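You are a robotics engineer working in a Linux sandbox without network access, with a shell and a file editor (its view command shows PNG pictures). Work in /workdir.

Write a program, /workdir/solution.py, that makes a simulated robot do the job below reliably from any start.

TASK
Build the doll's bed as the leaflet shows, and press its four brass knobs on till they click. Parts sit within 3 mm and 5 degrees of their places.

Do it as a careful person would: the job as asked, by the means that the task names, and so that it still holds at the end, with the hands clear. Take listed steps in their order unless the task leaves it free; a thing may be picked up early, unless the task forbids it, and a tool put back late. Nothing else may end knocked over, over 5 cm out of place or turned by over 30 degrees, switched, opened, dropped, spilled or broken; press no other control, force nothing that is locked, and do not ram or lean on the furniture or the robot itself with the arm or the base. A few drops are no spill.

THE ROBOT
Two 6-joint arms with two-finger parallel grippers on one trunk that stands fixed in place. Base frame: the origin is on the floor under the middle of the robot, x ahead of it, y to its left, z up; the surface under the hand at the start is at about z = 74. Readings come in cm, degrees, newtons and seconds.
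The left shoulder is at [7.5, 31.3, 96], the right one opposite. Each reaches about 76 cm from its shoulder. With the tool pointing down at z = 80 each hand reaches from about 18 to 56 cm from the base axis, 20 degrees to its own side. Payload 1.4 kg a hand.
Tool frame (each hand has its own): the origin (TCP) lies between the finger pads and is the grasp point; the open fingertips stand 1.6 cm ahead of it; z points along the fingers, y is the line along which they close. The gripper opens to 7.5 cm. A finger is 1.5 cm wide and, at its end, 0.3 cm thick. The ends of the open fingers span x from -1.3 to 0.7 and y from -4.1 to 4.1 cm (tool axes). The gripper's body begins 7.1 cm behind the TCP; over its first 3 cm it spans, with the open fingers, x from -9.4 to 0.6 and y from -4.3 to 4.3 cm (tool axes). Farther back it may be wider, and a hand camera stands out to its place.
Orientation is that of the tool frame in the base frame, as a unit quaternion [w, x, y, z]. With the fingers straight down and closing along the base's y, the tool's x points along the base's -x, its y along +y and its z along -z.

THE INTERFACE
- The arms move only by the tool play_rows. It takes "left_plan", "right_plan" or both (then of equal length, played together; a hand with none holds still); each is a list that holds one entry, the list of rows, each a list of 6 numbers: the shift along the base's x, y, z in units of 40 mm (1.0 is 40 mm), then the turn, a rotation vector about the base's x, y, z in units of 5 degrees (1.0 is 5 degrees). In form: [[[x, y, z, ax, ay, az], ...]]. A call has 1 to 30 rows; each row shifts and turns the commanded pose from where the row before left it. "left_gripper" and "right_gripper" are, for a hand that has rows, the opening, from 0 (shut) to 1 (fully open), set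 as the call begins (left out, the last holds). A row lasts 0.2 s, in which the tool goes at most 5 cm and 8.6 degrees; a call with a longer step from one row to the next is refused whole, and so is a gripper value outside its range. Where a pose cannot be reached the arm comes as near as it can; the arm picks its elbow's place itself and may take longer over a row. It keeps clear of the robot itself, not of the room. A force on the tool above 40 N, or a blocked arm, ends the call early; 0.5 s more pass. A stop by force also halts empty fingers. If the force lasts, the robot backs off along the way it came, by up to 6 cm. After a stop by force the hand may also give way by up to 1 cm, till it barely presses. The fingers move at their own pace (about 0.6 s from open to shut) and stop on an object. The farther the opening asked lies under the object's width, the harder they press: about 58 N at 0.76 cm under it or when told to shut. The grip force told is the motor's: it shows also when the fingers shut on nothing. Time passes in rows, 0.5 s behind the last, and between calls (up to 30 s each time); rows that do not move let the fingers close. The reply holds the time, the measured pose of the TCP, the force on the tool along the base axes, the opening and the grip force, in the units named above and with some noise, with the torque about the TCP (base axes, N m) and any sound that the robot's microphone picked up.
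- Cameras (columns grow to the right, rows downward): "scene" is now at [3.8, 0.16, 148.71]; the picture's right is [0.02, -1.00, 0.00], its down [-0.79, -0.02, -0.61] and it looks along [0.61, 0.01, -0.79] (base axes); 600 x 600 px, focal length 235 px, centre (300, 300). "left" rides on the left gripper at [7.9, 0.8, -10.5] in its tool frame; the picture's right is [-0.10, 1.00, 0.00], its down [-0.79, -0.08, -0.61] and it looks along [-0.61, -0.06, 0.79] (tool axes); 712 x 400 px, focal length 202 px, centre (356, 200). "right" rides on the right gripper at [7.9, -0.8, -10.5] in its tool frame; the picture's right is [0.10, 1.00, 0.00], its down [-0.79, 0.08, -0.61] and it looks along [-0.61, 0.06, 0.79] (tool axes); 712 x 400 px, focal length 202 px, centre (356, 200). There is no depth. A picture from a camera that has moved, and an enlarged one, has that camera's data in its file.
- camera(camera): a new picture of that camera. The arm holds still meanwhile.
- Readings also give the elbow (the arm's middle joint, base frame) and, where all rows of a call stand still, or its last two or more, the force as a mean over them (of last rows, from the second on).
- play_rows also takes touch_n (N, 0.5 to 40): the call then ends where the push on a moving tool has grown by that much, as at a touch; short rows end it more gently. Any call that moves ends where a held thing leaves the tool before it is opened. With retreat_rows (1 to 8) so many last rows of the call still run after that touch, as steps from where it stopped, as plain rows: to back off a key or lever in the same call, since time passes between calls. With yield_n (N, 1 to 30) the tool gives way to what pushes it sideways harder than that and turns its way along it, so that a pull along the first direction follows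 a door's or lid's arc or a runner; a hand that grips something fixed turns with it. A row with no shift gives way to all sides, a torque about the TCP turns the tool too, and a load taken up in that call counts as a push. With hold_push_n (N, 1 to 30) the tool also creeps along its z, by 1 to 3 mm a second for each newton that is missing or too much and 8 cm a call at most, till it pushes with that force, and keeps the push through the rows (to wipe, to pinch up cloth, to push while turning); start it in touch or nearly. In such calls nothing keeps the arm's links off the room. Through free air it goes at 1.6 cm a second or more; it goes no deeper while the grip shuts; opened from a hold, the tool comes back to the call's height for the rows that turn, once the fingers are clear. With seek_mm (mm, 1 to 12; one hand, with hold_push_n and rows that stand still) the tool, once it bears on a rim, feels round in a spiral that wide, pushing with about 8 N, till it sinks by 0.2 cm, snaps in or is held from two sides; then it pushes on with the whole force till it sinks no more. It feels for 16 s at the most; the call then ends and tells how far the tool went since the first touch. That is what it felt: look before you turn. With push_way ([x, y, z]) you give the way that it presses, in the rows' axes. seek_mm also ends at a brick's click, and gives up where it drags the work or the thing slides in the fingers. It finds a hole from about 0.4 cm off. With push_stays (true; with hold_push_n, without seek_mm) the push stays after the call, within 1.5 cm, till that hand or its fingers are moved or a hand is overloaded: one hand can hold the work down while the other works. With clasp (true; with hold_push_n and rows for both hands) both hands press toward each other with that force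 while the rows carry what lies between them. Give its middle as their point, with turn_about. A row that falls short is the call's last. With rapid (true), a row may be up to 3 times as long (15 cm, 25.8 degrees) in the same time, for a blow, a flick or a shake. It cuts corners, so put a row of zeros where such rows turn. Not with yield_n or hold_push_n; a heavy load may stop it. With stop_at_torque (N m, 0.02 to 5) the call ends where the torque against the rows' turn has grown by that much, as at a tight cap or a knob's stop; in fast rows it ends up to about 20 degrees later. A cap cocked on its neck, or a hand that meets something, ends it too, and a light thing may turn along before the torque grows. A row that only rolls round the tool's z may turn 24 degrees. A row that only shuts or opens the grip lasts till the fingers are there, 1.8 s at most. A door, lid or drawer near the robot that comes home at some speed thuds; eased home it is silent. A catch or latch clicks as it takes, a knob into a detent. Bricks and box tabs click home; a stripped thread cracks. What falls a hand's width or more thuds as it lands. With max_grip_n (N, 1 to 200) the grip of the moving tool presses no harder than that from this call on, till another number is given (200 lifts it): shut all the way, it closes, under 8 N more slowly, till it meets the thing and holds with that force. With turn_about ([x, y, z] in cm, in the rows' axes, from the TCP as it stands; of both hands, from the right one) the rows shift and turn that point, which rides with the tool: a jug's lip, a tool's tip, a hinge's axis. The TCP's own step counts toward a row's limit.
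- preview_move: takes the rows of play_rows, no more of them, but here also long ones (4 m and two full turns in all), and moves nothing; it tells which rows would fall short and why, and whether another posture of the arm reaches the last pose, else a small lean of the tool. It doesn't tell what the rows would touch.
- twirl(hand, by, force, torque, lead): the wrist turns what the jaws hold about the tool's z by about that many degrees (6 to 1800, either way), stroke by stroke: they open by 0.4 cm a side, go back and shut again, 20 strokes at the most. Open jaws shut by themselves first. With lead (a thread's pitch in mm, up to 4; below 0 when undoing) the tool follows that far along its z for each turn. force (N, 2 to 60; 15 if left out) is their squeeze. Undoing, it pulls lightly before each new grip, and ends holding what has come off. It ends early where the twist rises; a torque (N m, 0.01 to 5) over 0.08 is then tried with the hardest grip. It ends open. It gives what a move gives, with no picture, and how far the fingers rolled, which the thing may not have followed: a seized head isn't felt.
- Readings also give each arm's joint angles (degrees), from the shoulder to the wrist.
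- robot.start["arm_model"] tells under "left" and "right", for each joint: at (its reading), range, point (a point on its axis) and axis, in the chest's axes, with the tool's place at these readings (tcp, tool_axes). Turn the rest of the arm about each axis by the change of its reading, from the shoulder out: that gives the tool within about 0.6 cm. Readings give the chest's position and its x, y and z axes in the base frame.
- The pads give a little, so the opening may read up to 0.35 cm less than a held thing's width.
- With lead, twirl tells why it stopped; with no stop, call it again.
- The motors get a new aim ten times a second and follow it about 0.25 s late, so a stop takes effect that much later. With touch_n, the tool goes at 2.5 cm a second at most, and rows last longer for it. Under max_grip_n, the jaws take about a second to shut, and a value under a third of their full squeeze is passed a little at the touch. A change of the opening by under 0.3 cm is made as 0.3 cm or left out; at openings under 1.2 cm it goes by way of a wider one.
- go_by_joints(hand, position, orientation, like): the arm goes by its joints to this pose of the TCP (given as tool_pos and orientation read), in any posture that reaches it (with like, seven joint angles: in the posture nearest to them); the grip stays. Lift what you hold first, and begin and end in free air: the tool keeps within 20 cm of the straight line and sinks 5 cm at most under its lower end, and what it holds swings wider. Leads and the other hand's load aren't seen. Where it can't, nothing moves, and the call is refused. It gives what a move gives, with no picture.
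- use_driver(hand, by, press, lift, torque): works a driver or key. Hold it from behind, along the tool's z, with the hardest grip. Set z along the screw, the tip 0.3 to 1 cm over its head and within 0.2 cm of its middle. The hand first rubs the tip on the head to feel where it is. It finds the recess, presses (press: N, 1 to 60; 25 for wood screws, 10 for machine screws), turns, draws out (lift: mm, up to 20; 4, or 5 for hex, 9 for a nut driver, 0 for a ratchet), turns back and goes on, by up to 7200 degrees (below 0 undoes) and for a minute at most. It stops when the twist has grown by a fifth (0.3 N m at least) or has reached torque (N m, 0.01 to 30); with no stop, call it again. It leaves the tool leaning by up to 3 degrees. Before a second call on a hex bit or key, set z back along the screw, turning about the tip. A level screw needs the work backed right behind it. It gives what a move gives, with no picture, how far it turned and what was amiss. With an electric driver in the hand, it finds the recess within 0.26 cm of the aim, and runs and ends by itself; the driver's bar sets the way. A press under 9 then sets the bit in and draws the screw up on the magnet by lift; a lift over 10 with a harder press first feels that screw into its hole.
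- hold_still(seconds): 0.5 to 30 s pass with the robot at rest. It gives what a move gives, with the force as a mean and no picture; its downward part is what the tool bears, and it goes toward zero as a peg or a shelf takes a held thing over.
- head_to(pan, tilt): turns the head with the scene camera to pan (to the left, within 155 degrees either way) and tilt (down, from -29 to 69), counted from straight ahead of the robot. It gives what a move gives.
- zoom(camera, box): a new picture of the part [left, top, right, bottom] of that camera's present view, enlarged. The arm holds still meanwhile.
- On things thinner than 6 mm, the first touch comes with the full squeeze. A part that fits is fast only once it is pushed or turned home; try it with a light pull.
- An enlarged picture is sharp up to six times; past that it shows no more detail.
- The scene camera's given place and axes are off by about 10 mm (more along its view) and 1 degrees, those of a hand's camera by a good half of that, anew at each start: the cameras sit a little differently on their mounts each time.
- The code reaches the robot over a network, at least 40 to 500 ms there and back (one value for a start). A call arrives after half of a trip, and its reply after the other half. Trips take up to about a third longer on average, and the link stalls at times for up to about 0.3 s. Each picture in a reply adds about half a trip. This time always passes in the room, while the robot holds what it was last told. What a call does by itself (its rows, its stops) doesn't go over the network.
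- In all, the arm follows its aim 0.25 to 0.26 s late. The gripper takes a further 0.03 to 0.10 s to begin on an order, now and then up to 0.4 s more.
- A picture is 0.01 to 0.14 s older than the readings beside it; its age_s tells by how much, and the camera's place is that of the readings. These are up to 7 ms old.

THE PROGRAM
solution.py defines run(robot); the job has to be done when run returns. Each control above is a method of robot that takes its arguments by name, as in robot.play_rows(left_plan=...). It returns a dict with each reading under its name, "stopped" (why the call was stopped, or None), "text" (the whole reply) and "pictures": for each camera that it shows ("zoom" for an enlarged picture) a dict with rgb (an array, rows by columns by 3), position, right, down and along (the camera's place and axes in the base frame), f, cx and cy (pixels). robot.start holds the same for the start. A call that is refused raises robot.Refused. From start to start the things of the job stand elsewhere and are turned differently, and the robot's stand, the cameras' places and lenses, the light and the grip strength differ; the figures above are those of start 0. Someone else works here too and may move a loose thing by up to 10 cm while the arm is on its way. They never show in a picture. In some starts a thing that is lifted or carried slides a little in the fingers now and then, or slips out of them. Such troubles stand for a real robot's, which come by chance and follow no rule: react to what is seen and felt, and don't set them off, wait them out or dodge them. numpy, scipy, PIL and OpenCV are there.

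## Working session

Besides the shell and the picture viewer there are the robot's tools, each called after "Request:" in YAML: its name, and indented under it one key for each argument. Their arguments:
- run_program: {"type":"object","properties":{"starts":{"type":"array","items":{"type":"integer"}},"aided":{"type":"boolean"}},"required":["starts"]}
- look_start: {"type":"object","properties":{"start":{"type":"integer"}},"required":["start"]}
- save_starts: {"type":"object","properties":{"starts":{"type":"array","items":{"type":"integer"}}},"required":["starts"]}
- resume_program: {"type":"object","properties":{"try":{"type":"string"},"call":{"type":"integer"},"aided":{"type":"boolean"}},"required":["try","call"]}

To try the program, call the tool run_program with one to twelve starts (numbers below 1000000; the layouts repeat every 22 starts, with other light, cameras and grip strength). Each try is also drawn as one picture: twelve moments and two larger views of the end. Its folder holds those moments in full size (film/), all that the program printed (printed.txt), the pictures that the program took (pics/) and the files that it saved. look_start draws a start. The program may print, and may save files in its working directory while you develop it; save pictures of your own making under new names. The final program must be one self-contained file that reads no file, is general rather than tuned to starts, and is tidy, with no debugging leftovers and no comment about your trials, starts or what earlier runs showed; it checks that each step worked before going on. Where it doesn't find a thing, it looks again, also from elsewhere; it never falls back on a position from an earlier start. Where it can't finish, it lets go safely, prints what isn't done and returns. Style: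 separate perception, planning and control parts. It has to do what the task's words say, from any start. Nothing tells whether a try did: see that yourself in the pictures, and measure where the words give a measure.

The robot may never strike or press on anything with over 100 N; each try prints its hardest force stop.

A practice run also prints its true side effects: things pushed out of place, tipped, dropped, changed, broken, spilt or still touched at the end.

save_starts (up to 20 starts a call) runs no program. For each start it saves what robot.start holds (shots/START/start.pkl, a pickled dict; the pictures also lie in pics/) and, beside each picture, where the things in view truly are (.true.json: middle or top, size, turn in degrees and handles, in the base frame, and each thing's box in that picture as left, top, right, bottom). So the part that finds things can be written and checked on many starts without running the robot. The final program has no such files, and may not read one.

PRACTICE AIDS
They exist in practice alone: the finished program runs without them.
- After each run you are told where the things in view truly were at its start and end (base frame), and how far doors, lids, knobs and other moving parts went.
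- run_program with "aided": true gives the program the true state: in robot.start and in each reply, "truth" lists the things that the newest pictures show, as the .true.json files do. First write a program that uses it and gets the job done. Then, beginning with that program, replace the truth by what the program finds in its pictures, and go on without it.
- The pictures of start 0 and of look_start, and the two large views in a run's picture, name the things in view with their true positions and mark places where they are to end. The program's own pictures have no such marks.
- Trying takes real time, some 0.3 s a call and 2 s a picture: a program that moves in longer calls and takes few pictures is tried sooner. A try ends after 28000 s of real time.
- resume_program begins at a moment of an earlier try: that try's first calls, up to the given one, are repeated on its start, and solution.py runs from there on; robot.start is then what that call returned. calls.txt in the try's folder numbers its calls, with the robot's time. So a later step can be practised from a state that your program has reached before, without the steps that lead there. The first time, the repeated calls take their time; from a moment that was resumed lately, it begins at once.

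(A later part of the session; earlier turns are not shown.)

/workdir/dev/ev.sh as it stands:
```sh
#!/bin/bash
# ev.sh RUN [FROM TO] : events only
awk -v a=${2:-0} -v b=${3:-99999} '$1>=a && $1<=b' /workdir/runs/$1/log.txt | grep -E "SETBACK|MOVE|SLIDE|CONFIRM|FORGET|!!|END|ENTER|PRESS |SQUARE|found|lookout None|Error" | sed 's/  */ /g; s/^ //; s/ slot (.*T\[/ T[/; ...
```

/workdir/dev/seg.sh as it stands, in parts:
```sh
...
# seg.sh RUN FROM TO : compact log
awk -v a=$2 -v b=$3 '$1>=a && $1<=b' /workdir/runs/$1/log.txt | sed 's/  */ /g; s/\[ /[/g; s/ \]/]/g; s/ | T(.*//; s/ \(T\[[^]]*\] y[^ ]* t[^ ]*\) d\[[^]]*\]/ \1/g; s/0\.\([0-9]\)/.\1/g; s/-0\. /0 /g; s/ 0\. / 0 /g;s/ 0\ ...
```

Request:
run_program:
  starts: [49,52,54,55,56,59,60,62,53,58,61,63]
  aided: true

```text
start 49: the program ran to its end; ended at 418 s after 232 calls; force stops 0; side effects: bed rail is still touched; picture: runs/026_start49/film.png
truly, at the start (base frame, cm): short bed end middle [48.9, 0.0, 81.5], turned 10.0 degrees; side rail middle [49.6, 34.5, 76.4], turned -177.0 degrees; side rail middle [47.5, 40.2, 76.4], turned 0.0 degrees; bed slat middle [34.3, 56.3, 75.6], turned 89.0 degrees; bed slat middle [39.7, 51.0, 75.6], turned -90.0 degrees; bed slat middle [34.5, 24.4, 75.6], turned 100.0 degrees; bed slat middle [50.1, 51.0, 75.6], turned -90.0 degrees; tall heart panel middle [48.5, -21.0, 81.0], turned -90.0 degrees; short heart panel middle [48.5, -16.0, 78.5], turned -90.0 degrees; bed knob middle [41.2, 1.1, 76.0], turned 51.0 degrees; bed knob middle [58.7, -0.7, 76.0], turned -164.0 degrees; bed knob middle [34.8, 9.1, 76.0], turned -169.0 degrees; bed knob middle [43.3, -31.1, 75.1], turned -12.0 degrees; panel holder middle [48.5, -18.5, 76.3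], turned -90.0 degrees; tall bed end middle [56.0, 28.5, 83.5], turned -90.0 degrees; green felt board middle [49.0, 15.0, 74.4], turned -90.0 degrees
truly, at the end (base frame, cm): short bed end middle [39.0, -5.2, 81.5], turned 69.0 degrees; side rail middle [44.1, 4.6, 86.4], turned 90.0 degrees; side rail middle [47.5, 40.2, 76.4], turned 0.0 degrees; bed slat middle [34.3, 56.3, 75.6], turned 89.0 degrees; bed slat middle [39.7, 51.0, 75.6], turned -90.0 degrees; bed slat middle [45.6, 52.2, 75.6], turned -82.0 degrees; bed slat middle [50.1, 51.0, 75.6], turned -90.0 degrees; bed slat middle [61.9, 57.9, 75.6], turned 60.0 degrees; tall heart panel middle [48.5, -21.0, 81.0], turned -90.0 degrees; short heart panel middle [48.5, -16.0, 78.5], turned -90.0 degrees; bed knob middle [33.6, -16.5, 76.0], turned 20.0 degrees; bed knob middle [33.5, 44.9, 76.0], turned -94.0 degrees; bed knob middle [33.7, -26.8, 76.0], turned -157.0 degrees; tall bed end middle [48.7, 20.0, 83.5], turned -111.0 degrees; green felt board middle [49.0, 15.0, 74.4], turned -90.0 degrees; panel holder middle [48.5, -18.5, 76.3], turned -90.0 degrees
ile "solution.py", line 3204, in near_truth
    T=[t for t in truth() if part.family in t['name']]
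                             ^^^^^^^^^^^
AttributeError: 'NoneType' object has no attribute 'family'
 calls 232 pics 101 real 1382 cpu 52

start 52: the program ran to its end; ended at 1483 s after 987 calls; force stops 0; side effects: none; picture: runs/026_start52/film.png
truly, at the start (base frame, cm): short bed end middle [49.0, -35.7, 81.5], turned -164.0 degrees; side rail middle [47.5, -16.9, 76.4], turned -15.0 degrees; side rail middle [47.5, 5.2, 76.4], turned 0.0 degrees; bed slat middle [32.2, 25.8, 75.4], turned -118.0 degrees; bed slat middle [37.2, -3.5, 75.6], turned -161.0 degrees; bed slat middle [44.6, 17.5, 75.6], turned 95.0 degrees; bed slat middle [53.6, 17.6, 75.6], turned 75.0 degrees; bed slat middle [61.0, 16.6, 75.6], turned 98.0 degrees; tall heart panel middle [48.5, -56.0, 81.0], turned -90.0 degrees; short heart panel middle [48.5, -51.0, 78.5], turned -90.0 degrees; bed knob middle [29.3, -21.5, 75.1], turned 100.0 degrees; bed knob middle [38.9, -34.2, 76.0], turned 47.0 degrees; bed knob middle [35.7, -27.4, 76.0], turned 23.0 degrees; green felt board middle [49.0, -20.0, 74.4], turned -90.0 degrees; tall bed end middle [56.0, -6.5, 83.5], turned -90.0 degrees; panel holder middle [48.5, -53.5, 76.3], turned -90.0 degrees
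truly, at the end (base frame, cm): short bed end middle [41.4, -30.8, 81.5], turned -90.0 degrees; side rail middle [47.2, -17.3, 80.9], turned 90.0 degrees; side rail middle [35.6, -17.3, 80.9], turned 90.0 degrees; bed slat middle [41.5, -26.9, 82.0], turned -180.0 degrees; bed slat middle [41.3, -7.7, 82.0], turned 0.0 degrees; bed slat middle [41.4, -12.5, 82.0], turned -180.0 degrees; bed slat middle [41.3, -22.1, 82.0], turned 0.0 degrees; bed slat middle [41.5, -17.3, 82.0], turned -180.0 degrees; tall heart panel middle [41.4, -3.8, 87.9], turned -90.0 degrees; short heart panel middle [41.5, -30.8, 85.4], turned -90.0 degrees; bed knob middle [49.8, -3.7, 92.8], turned -164.0 degrees; bed knob middle [33.7, 7.5, 76.0], turned 29.0 degrees; bed knob middle [49.9, -30.8, 88.8], turned 127.0 degrees; bed knob middle [52.4, -62.0, 76.0], turned -26.0 degrees
undone ["the near knob of the tall end isn't in", "the near knob of the short end isn't in"] calls 987 pics 428 real 5122 cpu 202

start 54: the program ran to its end; ended at 1744 s after 1005 calls; force stops 0; side effects: none; picture: runs/026_start54/film.png
truly, at the start (base frame, cm): short bed end middle [43.7, -10.5, 81.5], turned 112.0 degrees; side rail middle [47.5, 10.5, 76.4], turned 0.0 degrees; side rail middle [54.8, 16.1, 76.4], turned -3.0 degrees; bed slat middle [29.1, 34.1, 75.0], turned 82.0 degrees; bed slat middle [39.7, 26.0, 75.6], turned -90.0 degrees; bed slat middle [62.4, 31.3, 75.6], turned -102.0 degrees; bed slat middle [50.1, 26.0, 75.6], turned -90.0 degrees; bed slat middle [45.8, 27.2, 75.6], turned -93.0 degrees; tall heart panel middle [48.5, -46.0, 81.0], turned -90.0 degrees; short heart panel middle [48.5, -41.0, 78.5], turned -90.0 degrees; bed knob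 middle [29.7, -34.4, 75.3], turned -137.0 degrees; bed knob middle [61.8, -27.6, 76.0], turned 177.0 degrees; bed knob middle [29.6, -7.1, 75.1], turned -101.0 degrees; bed knob middle [29.7, -15.6, 75.1], turned 115.0 degrees; green felt board middle [49.0, -10.0, 74.4], turned -90.0 degrees; tall bed end middle [56.0, 3.5, 83.5], turned -90.0 degrees
truly, at the end (base frame, cm): short bed end middle [41.5, -25.4, 81.5], turned 91.0 degrees; side rail middle [47.2, -11.9, 80.9], turned 90.0 degrees; side rail middle [35.6, -12.0, 80.9], turned -90.0 degrees; bed slat middle [41.5, -16.7, 82.0], turned -180.0 degrees; bed slat middle [41.4, -2.4, 82.0], turned 1.0 degrees; bed slat middle [41.4, -11.9, 82.0], turned -179.0 degrees; bed slat middle [41.3, -7.1, 82.0], turned 1.0 degrees; bed slat middle [41.5, -21.5, 82.0], turned 1.0 degrees; tall heart panel middle [41.3, 1.5, 87.9], turned -90.0 degrees; short heart panel middle [41.5, -25.4, 85.4], turned -89.0 degrees; bed knob middle [32.8, 1.5, 92.8], turned -126.0 degrees; bed knob middle [50.0, -25.4, 88.8], turned -167.0 degrees; bed knob middle [49.8, 1.6, 92.8], turned -135.0 degrees; bed knob middle [33.0, -25.5, 88.8], turned 146.0 degrees
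undone [] calls 1005 pics 491 real 6240 cpu 245

start 55: the program ran to its end; ended at 1314 s after 999 calls; force stops 0; side effects: none; picture: runs/026_start55/film.png
truly, at the start (base frame, cm): short bed end middle [59.9, -5.2, 81.5], turned -80.0 degrees; side rail middle [47.5, 30.5, 76.4], turned 0.0 degrees; side rail middle [47.5, 35.2, 76.4], turned 0.0 degrees; bed slat middle [43.5, 52.3, 75.6], turned -88.0 degrees; bed slat middle [39.0, 47.3, 75.6], turned -86.0 degrees; bed slat middle [61.3, 47.5, 75.6], turned 102.0 degrees; bed slat middle [50.1, 46.0, 75.6], turned -90.0 degrees; bed slat middle [55.3, 46.0, 75.6], turned -90.0 degrees; tall heart panel middle [48.5, -26.0, 81.0], turned -90.0 degrees; short heart panel middle [48.5, -21.0, 78.5], turned -90.0 degrees; bed knob middle [29.2, 17.8, 75.1], turned -14.0 degrees; bed knob middle [34.5, 17.7, 76.0], turned -130.0 degrees; bed knob middle [41.5, -6.0, 76.0], turned 134.0 degrees; bed knob middle [31.8, 0.7, 76.0], turned -51.0 degrees; panel holder middle [48.5, -23.5, 76.3], turned -90.0 degrees; green felt board middle [49.0, 10.0, 74.4], turned -90.0 degrees
truly, at the end (base frame, cm): short bed end middle [41.4, -12.8, 81.5], turned -90.0 degrees; side rail middle [47.2, 0.7, 80.9], turned -90.0 degrees; side rail middle [35.6, 0.6, 80.9], turned -90.0 degrees; bed slat middle [41.4, -8.9, 82.0], turned -180.0 degrees; bed slat middle [41.3, 10.2, 82.0], turned -179.0 degrees; bed slat middle [41.4, 0.6, 82.0], turned 1.0 degrees; bed slat middle [41.4, 5.4, 82.0], turned -179.0 degrees; bed slat middle [41.4, -4.1, 82.0], turned -180.0 degrees; tall heart panel middle [41.4, 14.1, 87.9], turned -90.0 degrees; short heart panel middle [41.5, -12.8,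 85.4], turned -90.0 degrees; bed knob middle [49.9, -12.8, 88.8], turned -144.0 degrees; bed knob middle [49.8, 14.2, 92.8], turned 138.0 degrees; bed knob middle [32.8, 14.0, 92.8], turned -137.0 degrees; bed knob middle [32.9, -12.9, 88.8], turned 1.0 degrees
undone [] calls 999 pics 494 real 4824 cpu 235

start 56: the program ran to its end; ended at 1613 s after 1001 calls; force stops 0; side effects: none; picture: runs/026_start56/film.png
truly, at the start (base frame, cm): short bed end middle [44.5, -13.7, 81.5], turned 103.0 degrees; side rail middle [52.5, 15.5, 76.4], turned 0.0 degrees; side rail middle [52.5, 20.2, 76.4], turned 0.0 degrees; bed slat middle [37.5, 38.0, 75.6], turned -69.0 degrees; bed slat middle [45.9, 5.5, 75.6], turned 85.0 degrees; bed slat middle [62.5, 40.3, 74.7], turned 0.0 degrees; bed slat middle [63.4, 30.8, 75.6], turned -9.0 degrees; bed slat middle [45.4, 29.6, 75.6], turned 103.0 degrees; tall heart panel middle [53.5, -41.0, 81.0], turned -90.0 degrees; short heart panel middle [53.5, -36.0, 78.5], turned -90.0 degrees; bed knob middle [57.6, -2.5, 76.0], turned -26.0 degrees; bed knob middle [57.0, -15.5, 76.0], turned -13.0 degrees; bed knob middle [36.2, -2.4, 76.0], turned -144.0 degrees; bed knob middle [39.9, -34.7, 76.0], turned -160.0 degrees; panel holder middle [53.5, -38.5, 76.3], turned -90.0 degrees
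truly, at the end (base frame, cm): short bed end middle [45.5, -21.8, 81.5], turned 89.0 degrees; side rail middle [40.1, -8.2, 80.9], turned 88.0 degrees; side rail middle [51.7, -8.4, 80.9], turned 88.0 degrees; bed slat middle [46.1, 1.3, 82.0], turned -1.0 degrees; bed slat middle [46.0, -3.5, 82.0], turned 179.0 degrees; bed slat middle [45.8, -8.3, 82.0], turned -2.0 degrees; bed slat middle [45.7, -13.1, 82.0], turned -1.0 degrees; bed slat middle [45.6, -17.9, 82.0], turned 178.0 degrees; tall heart panel middle [46.2, 5.2, 87.9], turned -91.0 degrees; short heart panel middle [45.5, -21.7, 85.4], turned -91.0 degrees; bed knob middle [54.7, 5.0, 92.8], turned 159.0 degrees; bed knob middle [37.0, -21.6, 88.8], turned -179.0 degrees; bed knob middle [54.0, -21.9, 88.8], turned 166.0 degrees; bed knob middle [37.7, 5.4, 92.8], turned -156.0 degrees
undone [] calls 1001 pics 482 real 5605 cpu 240

start 59: the program ran to its end; ended at 1362 s after 1046 calls; force stops 0; side effects: none; picture: runs/026_start59/film.png
truly, at the start (base frame, cm): short bed end middle [50.0, -31.5, 81.5], turned -90.0 degrees; side rail middle [47.5, 10.5, 76.4], turned 0.0 degrees; side rail middle [52.2, -12.6, 76.4], turned 2.0 degrees; bed slat middle [29.1, 15.7, 74.7], turned -90.0 degrees; bed slat middle [46.1, 33.2, 75.6], turned -159.0 degrees; bed slat middle [47.0, -1.9, 75.6], turned -176.0 degrees; bed slat middle [64.9, 27.5, 75.6], turned -108.0 degrees; bed slat middle [32.9, 32.4, 75.6], turned -114.0 degrees; tall heart panel middle [48.5, -46.0, 81.0], turned -90.0 degrees; short heart panel middle [48.5, -41.0, 78.5], turned -90.0 degrees; bed knob middle [46.6, -24.0, 76.0], turned -39.0 degrees; bed knob middle [38.0, -50.3, 76.0],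 turned -81.0 degrees; bed knob middle [45.7, -19.1, 76.0], turned 25.0 degrees; bed knob middle [38.7, -23.6, 76.0], turned -21.0 degrees; green felt board middle [49.0, -10.0, 74.4], turned -90.0 degrees; tall bed end middle [56.0, 3.5, 83.5], turned -90.0 degrees
truly, at the end (base frame, cm): short bed end middle [41.4, -7.5, 81.5], turned -89.0 degrees; side rail middle [47.1, 6.1, 80.9], turned -89.0 degrees; side rail middle [35.5, 6.0, 80.9], turned 91.0 degrees; bed slat middle [41.5, -3.6, 82.0], turned -180.0 degrees; bed slat middle [41.3, 10.8, 82.0], turned -180.0 degrees; bed slat middle [41.2, 15.6, 82.0], turned -179.0 degrees; bed slat middle [41.3, 6.0, 82.0], turned -179.0 degrees; bed slat middle [41.3, 1.2, 82.0], turned -179.0 degrees; tall heart panel middle [41.2, 19.5, 87.9], turned -89.0 degrees; short heart panel middle [41.5, -7.4, 85.4], turned -89.0 degrees; bed knob middle [32.9, -7.5, 88.8], turned -103.0 degrees; bed knob middle [49.9, -7.4, 88.8], turned -128.0 degrees; bed knob middle [32.7, 19.4, 92.8], turned -135.0 degrees; bed knob middle [49.7, 19.5, 92.8], turned -163.0 degrees; tall bed end middle [41.2, 19.5, 83.5], turned -90.0 degrees
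undone [] calls 1046 pics 514 real 5220 cpu 249

start 60: the program ran to its end; ended at 1928 s after 1157 calls; force stops 0; side effects: none; picture: runs/026_start60/film.png
truly, at the start (base frame, cm): short bed end middle [39.5, -42.7, 81.5], turned 78.0 degrees; side rail middle [47.8, -13.3, 76.4], turned 174.0 degrees; side rail middle [47.5, 5.2, 76.4], turned 0.0 degrees; bed slat middle [34.3, 21.1, 75.6], turned 84.0 degrees; bed slat middle [39.7, 16.0, 75.6], turned -90.0 degrees; bed slat middle [44.9, 16.0, 75.6], turned -90.0 degrees; bed slat middle [61.5, 16.6, 75.6], turned 79.0 degrees; bed slat middle [55.3, 16.0, 75.6], turned -90.0 degrees; tall heart panel middle [48.5, -56.0, 81.0], turned -90.0 degrees; short heart panel middle [48.5, -51.0, 78.5], turned -90.0 degrees; bed knob middle [35.5, -5.4, 76.0], turned 178.0 degrees; bed knob middle [40.4, -34.4, 76.0], turned 106.0 degrees; bed knob middle [38.8, -27.6, 76.0], turned -82.0 degrees; bed knob middle [45.2, -61.6, 76.0], turned 76.0 degrees; green felt board middle [49.0, -20.0, 74.4], turned -90.0 degrees; panel holder middle [48.5, -53.5, 76.3], turned -90.0 degrees
truly, at the end (base frame, cm): short bed end middle [40.9, -29.3, 81.5], turned 90.0 degrees; side rail middle [46.9, -15.9, 80.9], turned -90.0 degrees; side rail middle [35.2, -15.8, 80.9], turned 89.0 degrees; bed slat middle [41.1, -6.2, 82.0], turned 179.0 degrees; bed slat middle [40.9, -25.5, 82.0], turned 180.0 degrees; bed slat middle [41.0, -11.1, 82.0], turned 0.0 degrees; bed slat middle [41.1, -15.9, 82.0], turned 179.0 degrees; bed slat middle [40.9, -20.7, 82.0], turned 0.0 degrees; tall heart panel middle [41.1, -2.4, 87.9], turned -91.0 degrees; short heart panel middle [40.9, -29.3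, 85.4], turned -90.0 degrees; bed knob middle [49.4, -29.4, 88.8], turned -136.0 degrees; bed knob middle [49.6, -2.5, 92.9], turned 166.0 degrees; bed knob middle [32.6, -2.3, 92.8], turned -144.0 degrees; bed knob middle [32.4, -29.3, 88.8], turned -171.0 degrees
undone ["the far knob of the tall end hasn't clicked"] calls 1157 pics 546 real 7133 cpu 259

start 62: the program ran to its end; ended at 1677 s after 1242 calls; force stops 1, the hardest at 40 N; side effects: none; picture: runs/026_start62/film.png
truly, at the start (base frame, cm): short bed end middle [57.0, -2.9, 81.5], turned -107.0 degrees; side rail middle [52.5, 25.5, 76.4], turned 0.0 degrees; side rail middle [52.5, 30.2, 76.4], turned 0.0 degrees; bed slat middle [39.9, 45.0, 75.6], turned 80.0 degrees; bed slat middle [44.7, 41.0, 75.6], turned -90.0 degrees; bed slat middle [54.0, 44.5, 75.6], turned -114.0 degrees; bed slat middle [46.4, 15.4, 75.6], turned -98.0 degrees; bed slat middle [63.6, 45.9, 75.6], turned -63.0 degrees; tall heart panel middle [53.5, -31.0, 81.0], turned -90.0 degrees; short heart panel middle [53.5, -26.0, 78.5], turned -90.0 degrees; bed knob middle [43.1, -41.1, 75.1], turned 113.0 degrees; bed knob middle [42.2, -12.4, 76.0], turned -107.0 degrees; bed knob middle [41.9, -21.5, 76.0], turned 9.0 degrees; bed knob middle [54.4, -17.7, 76.0], turned -144.0 degrees; panel holder middle [53.5, -28.5, 76.3], turned -90.0 degrees
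truly, at the end (base frame, cm): short bed end middle [46.4, -10.5, 81.5], turned -89.0 degrees; side rail middle [40.5, 3.0, 80.9], turned -90.0 degrees; side rail middle [52.1, 3.0, 80.9], turned 90.0 degrees; bed slat middle [46.2, 12.6, 82.0], turned 0.0 degrees; bed slat middle [46.4, -6.6, 82.0], turned -180.0 degrees; bed slat middle [46.3, -1.8, 82.0], turned -180.0 degrees; bed slat middle [46.2, 7.8, 82.0], turned 0.0 degrees; bed slat middle [46.2, 3.0, 82.0], turned 0.0 degrees; tall heart panel middle [46.3, 16.5, 87.9], turned -90.0 degrees; short heart panel middle [46.4, -10.6, 85.4], turned -89.0 degrees; bed knob middle [54.7, 16.5, 92.8], turned -154.0 degrees; bed knob middle [54.9, -10.4, 88.8], turned -125.0 degrees; bed knob middle [37.9, -10.6, 88.8], turned 129.0 degrees; bed knob middle [37.7, 16.5, 92.8], turned -160.0 degrees
undone [] calls 1242 pics 568 real 6338 cpu 262

start 53: the program ran to its end; ended at 1330 s after 1033 calls; force stops 0; side effects: none; picture: runs/026_start53/film.png
truly, at the start (base frame, cm): short bed end middle [50.6, -16.2, 81.5], turned -105.0 degrees; side rail middle [52.5, 25.5, 76.4], turned 0.0 degrees; side rail middle [52.5, 30.2, 76.4], turned 0.0 degrees; bed slat middle [39.5, 41.0, 75.6], turned -90.0 degrees; bed slat middle [44.7, 41.0, 75.6], turned -90.0 degrees; bed slat middle [42.8, 16.0, 75.6], turned 174.0 degrees; bed slat middle [55.1, 41.0, 75.6], turned -90.0 degrees; bed slat middle [65.5, 48.4, 75.6], turned 44.0 degrees; tall heart panel middle [53.5, -31.0, 81.0], turned -90.0 degrees; short heart panel middle [53.5, -26.0, 78.5], turned -90.0 degrees; bed knob middle [53.8, -1.1, 76.0], turned 159.0 degrees; bed knob middle [40.0, 8.3, 76.0], turned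 -7.0 degrees; bed knob middle [42.1, -29.1, 76.0], turned -62.0 degrees; bed knob middle [48.6, -40.8, 75.1], turned -115.0 degrees; panel holder middle [53.5, -28.5, 76.3], turned -90.0 degrees
truly, at the end (base frame, cm): short bed end middle [46.7, -11.8, 81.5], turned -89.0 degrees; side rail middle [40.6, 1.6, 80.9], turned -89.0 degrees; side rail middle [52.2, 1.8, 80.9], turned 91.0 degrees; bed slat middle [46.2, 11.3, 82.0], turned -179.0 degrees; bed slat middle [46.3, 6.5, 82.0], turned -179.0 degrees; bed slat middle [46.5, -7.9, 82.0], turned -179.0 degrees; bed slat middle [46.5, -3.1, 82.0], turned -179.0 degrees; bed slat middle [46.3, 1.7, 82.0], turned 1.0 degrees; tall heart panel middle [46.2, 15.2, 87.9], turned -89.0 degrees; short heart panel middle [46.7, -11.8, 85.4], turned -89.0 degrees; bed knob middle [37.7, 15.0, 92.8], turned -134.0 degrees; bed knob middle [54.7, 15.4, 92.8], turned -151.0 degrees; bed knob middle [55.2, -11.6, 88.8], turned -178.0 degrees; bed knob middle [38.2, -12.0, 88.8], turned 157.0 degrees
undone [] calls 1033 pics 516 real 4985 cpu 246

start 58: the program ran to its end; ended at 1715 s after 1220 calls; force stops 0; side effects: none; picture: runs/026_start58/film.png
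truly, at the start (base frame, cm): short bed end middle [53.4, -4.6, 81.5], turned -141.0 degrees; side rail middle [52.5, 30.5, 76.4], turned 0.0 degrees; side rail middle [52.5, 35.2, 76.4], turned 0.0 degrees; bed slat middle [40.5, 20.4, 75.6], turned -33.0 degrees; bed slat middle [43.7, 47.7, 75.6], turned -102.0 degrees; bed slat middle [49.9, 46.0, 75.6], turned -90.0 degrees; bed slat middle [55.1, 46.0, 75.6], turned -90.0 degrees; bed slat middle [67.1, 42.0, 75.6], turned 166.0 degrees; tall heart panel middle [53.5, -26.0, 81.0], turned -90.0 degrees; short heart panel middle [53.5, -21.0, 78.5], turned -90.0 degrees; bed knob middle [58.0, -38.1, 75.1], turned 81.0 degrees; bed knob middle [42.3, 0.8, 76.0], turned 167.0 degrees; bed knob middle [41.4, -9.2, 76.0], turned 110.0 degrees; bed knob middle [40.6, -20.8, 76.0], turned 176.0 degrees; panel holder middle [53.5, -23.5, 76.3], turned -90.0 degrees
truly, at the end (base frame, cm): short bed end middle [48.7, -10.6, 81.5], turned -84.0 degrees; side rail middle [53.3, 3.4, 80.9], turned 95.0 degrees; side rail middle [41.8, 2.4, 80.9], turned -85.0 degrees; bed slat middle [46.7, 12.5, 82.0], turned 5.0 degrees; bed slat middle [48.3, -6.7, 82.0], turned -175.0 degrees; bed slat middle [47.1, 7.7, 82.0], turned -175.0 degrees; bed slat middle [47.9, -1.9, 82.0], turned -175.0 degrees; bed slat middle [47.5, 2.9, 82.0], turned -175.0 degrees; tall heart panel middle [46.4, 16.4, 87.9], turned -85.0 degrees; short heart panel middle [48.7, -10.6, 85.4], turned -85.0 degrees; bed knob middle [40.2, -11.4, 88.8], turned 52.0 degrees; bed knob middle [57.1, -9.7, 88.8], turned -131.0 degrees; bed knob middle [37.9, 15.6, 92.8], turned -166.0 degrees; bed knob middle [54.9, 17.1, 92.8], turned -179.0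 degrees
undone [] calls 1220 pics 583 real 6338 cpu 275

start 61: the program ran to its end; ended at 1699 s after 1227 calls; force stops 0; side effects: none; picture: runs/026_start61/film.png
truly, at the start (base frame, cm): short bed end middle [63.0, -15.6, 81.5], turned 73.0 degrees; side rail middle [52.5, 20.5, 76.4], turned 0.0 degrees; side rail middle [52.5, 25.2, 76.4], turned 0.0 degrees; bed slat middle [39.5, 36.0, 75.6], turned -90.0 degrees; bed slat middle [44.7, 36.0, 75.6], turned -90.0 degrees; bed slat middle [49.9, 36.0, 75.6], turned -90.0 degrees; bed slat middle [55.1, 36.0, 75.6], turned -90.0 degrees; bed slat middle [65.2, 37.6, 75.6], turned -132.0 degrees; tall heart panel middle [53.5, -36.0, 81.0], turned -90.0 degrees; short heart panel middle [53.5, -31.0, 78.5], turned -90.0 degrees; bed knob middle [42.4, -46.2, 75.1], turned 89.0 degrees; bed knob middle [48.0, -7.0, 76.0], turned 173.0 degrees; bed knob middle [41.5, -20.9, 76.0], turned 101.0 degrees; bed knob middle [48.7, -25.5, 76.0], turned 96.0 degrees; tall bed end middle [61.0, 13.5, 83.5], turned -90.0 degrees; panel holder middle [53.5, -33.5, 76.3], turned -90.0 degrees
truly, at the end (base frame, cm): short bed end middle [47.2, -15.2, 81.5], turned 92.0 degrees; side rail middle [41.0, -1.9, 80.9], turned -88.0 degrees; side rail middle [52.7, -1.5, 80.9], turned 92.0 degrees; bed slat middle [46.5, 7.9, 82.0], turned -178.0 degrees; bed slat middle [47.2, -11.3, 82.0], turned -178.0 degrees; bed slat middle [46.7, 3.1, 82.0], turned -178.0 degrees; bed slat middle [47.0, -6.5, 82.0], turned -178.0 degrees; bed slat middle [46.8, -1.7, 82.0], turned -178.0 degrees; tall heart panel middle [46.5, 11.8, 87.9], turned -88.0 degrees; short heart panel middle [47.3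, -15.2, 85.4], turned -89.0 degrees; bed knob middle [55.7, -15.0, 88.8], turned -153.0 degrees; bed knob middle [54.9, 12.1, 92.8], turned 169.0 degrees; bed knob middle [38.7, -15.4, 88.8], turned 161.0 degrees; bed knob middle [37.9, 11.5, 92.8], turned 158.0 degrees
undone [] calls 1227 pics 630 real 6414 cpu 302

start 63: the program ran to its end; ended at 2302 s after 1471 calls; force stops 0; side effects: bed knob is still touched; picture: runs/026_start63/film.png
truly, at the start (base frame, cm): short bed end middle [58.6, -12.7, 81.5], turned -47.0 degrees; side rail middle [52.5, 25.5, 76.4], turned 0.0 degrees; side rail middle [69.8, 30.2, 76.4], turned -6.0 degrees; bed slat middle [35.3, 44.5, 75.4], turned -82.0 degrees; bed slat middle [44.7, 41.0, 75.6], turned -90.0 degrees; bed slat middle [48.7, 47.5, 75.6], turned 91.0 degrees; bed slat middle [55.1, 41.0, 75.6], turned -90.0 degrees; bed slat middle [67.4, 36.3, 75.6], turned 171.0 degrees; tall heart panel middle [53.5, -31.0, 81.0], turned -90.0 degrees; short heart panel middle [53.5, -26.0, 78.5], turned -90.0 degrees; bed knob middle [37.9, -2.5, 76.0], turned -101.0 degrees; bed knob middle [42.0, -16.6, 76.0], turned -120.0 degrees; bed knob middle [45.9, -1.4, 76.0], turned 41.0 degrees; bed knob middle [47.2, -40.7, 75.1], turned -94.0 degrees; panel holder middle [53.5, -28.5, 76.3], turned -90.0 degrees; tall bed end middle [61.0, 18.5, 83.5], turned -90.0 degrees
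truly, at the end (base frame, cm): short bed end middle [47.9, -13.5, 81.5], turned -86.0 degrees; side rail middle [52.8, 0.4, 80.9], turned 94.0 degrees; side rail middle [41.2, -0.4, 80.9], turned -86.0 degrees; bed slat middle [47.1, 0.0, 82.0], turned -176.0 degrees; bed slat middle [46.4, 9.6, 82.0], turned -176.0 degrees; bed slat middle [47.6, -9.6, 82.0], turned 4.0 degrees; bed slat middle [46.7, 4.8, 82.0], turned -176.0 degrees; bed slat middle [47.3, -4.8, 82.0], turned -176.0 degrees; tall heart panel middle [46.2, 13.5, 87.9], turned -86.0 degrees; short heart panel middle [47.9, -13.5, 85.4], turned -85.0 degrees; bed knob middle [54.6, 14.0, 92.8], turned -104.0 degrees; bed knob middle [37.7, 12.9, 92.8], turned -106.0 degrees; bed knob middle [56.4, -12.8, 88.8], turned 141.0 degrees; bed knob middle [39.4, -14.1, 89.5], turned 100.0 degrees; tall bed end middle [46.2, 13.5, 83.5], turned -86.0 degrees; panel holder middle [53.5, -28.6, 76.3], turned -90.0 degrees
stopped calls 1471 pics 616 real 7926 cpu 279
```

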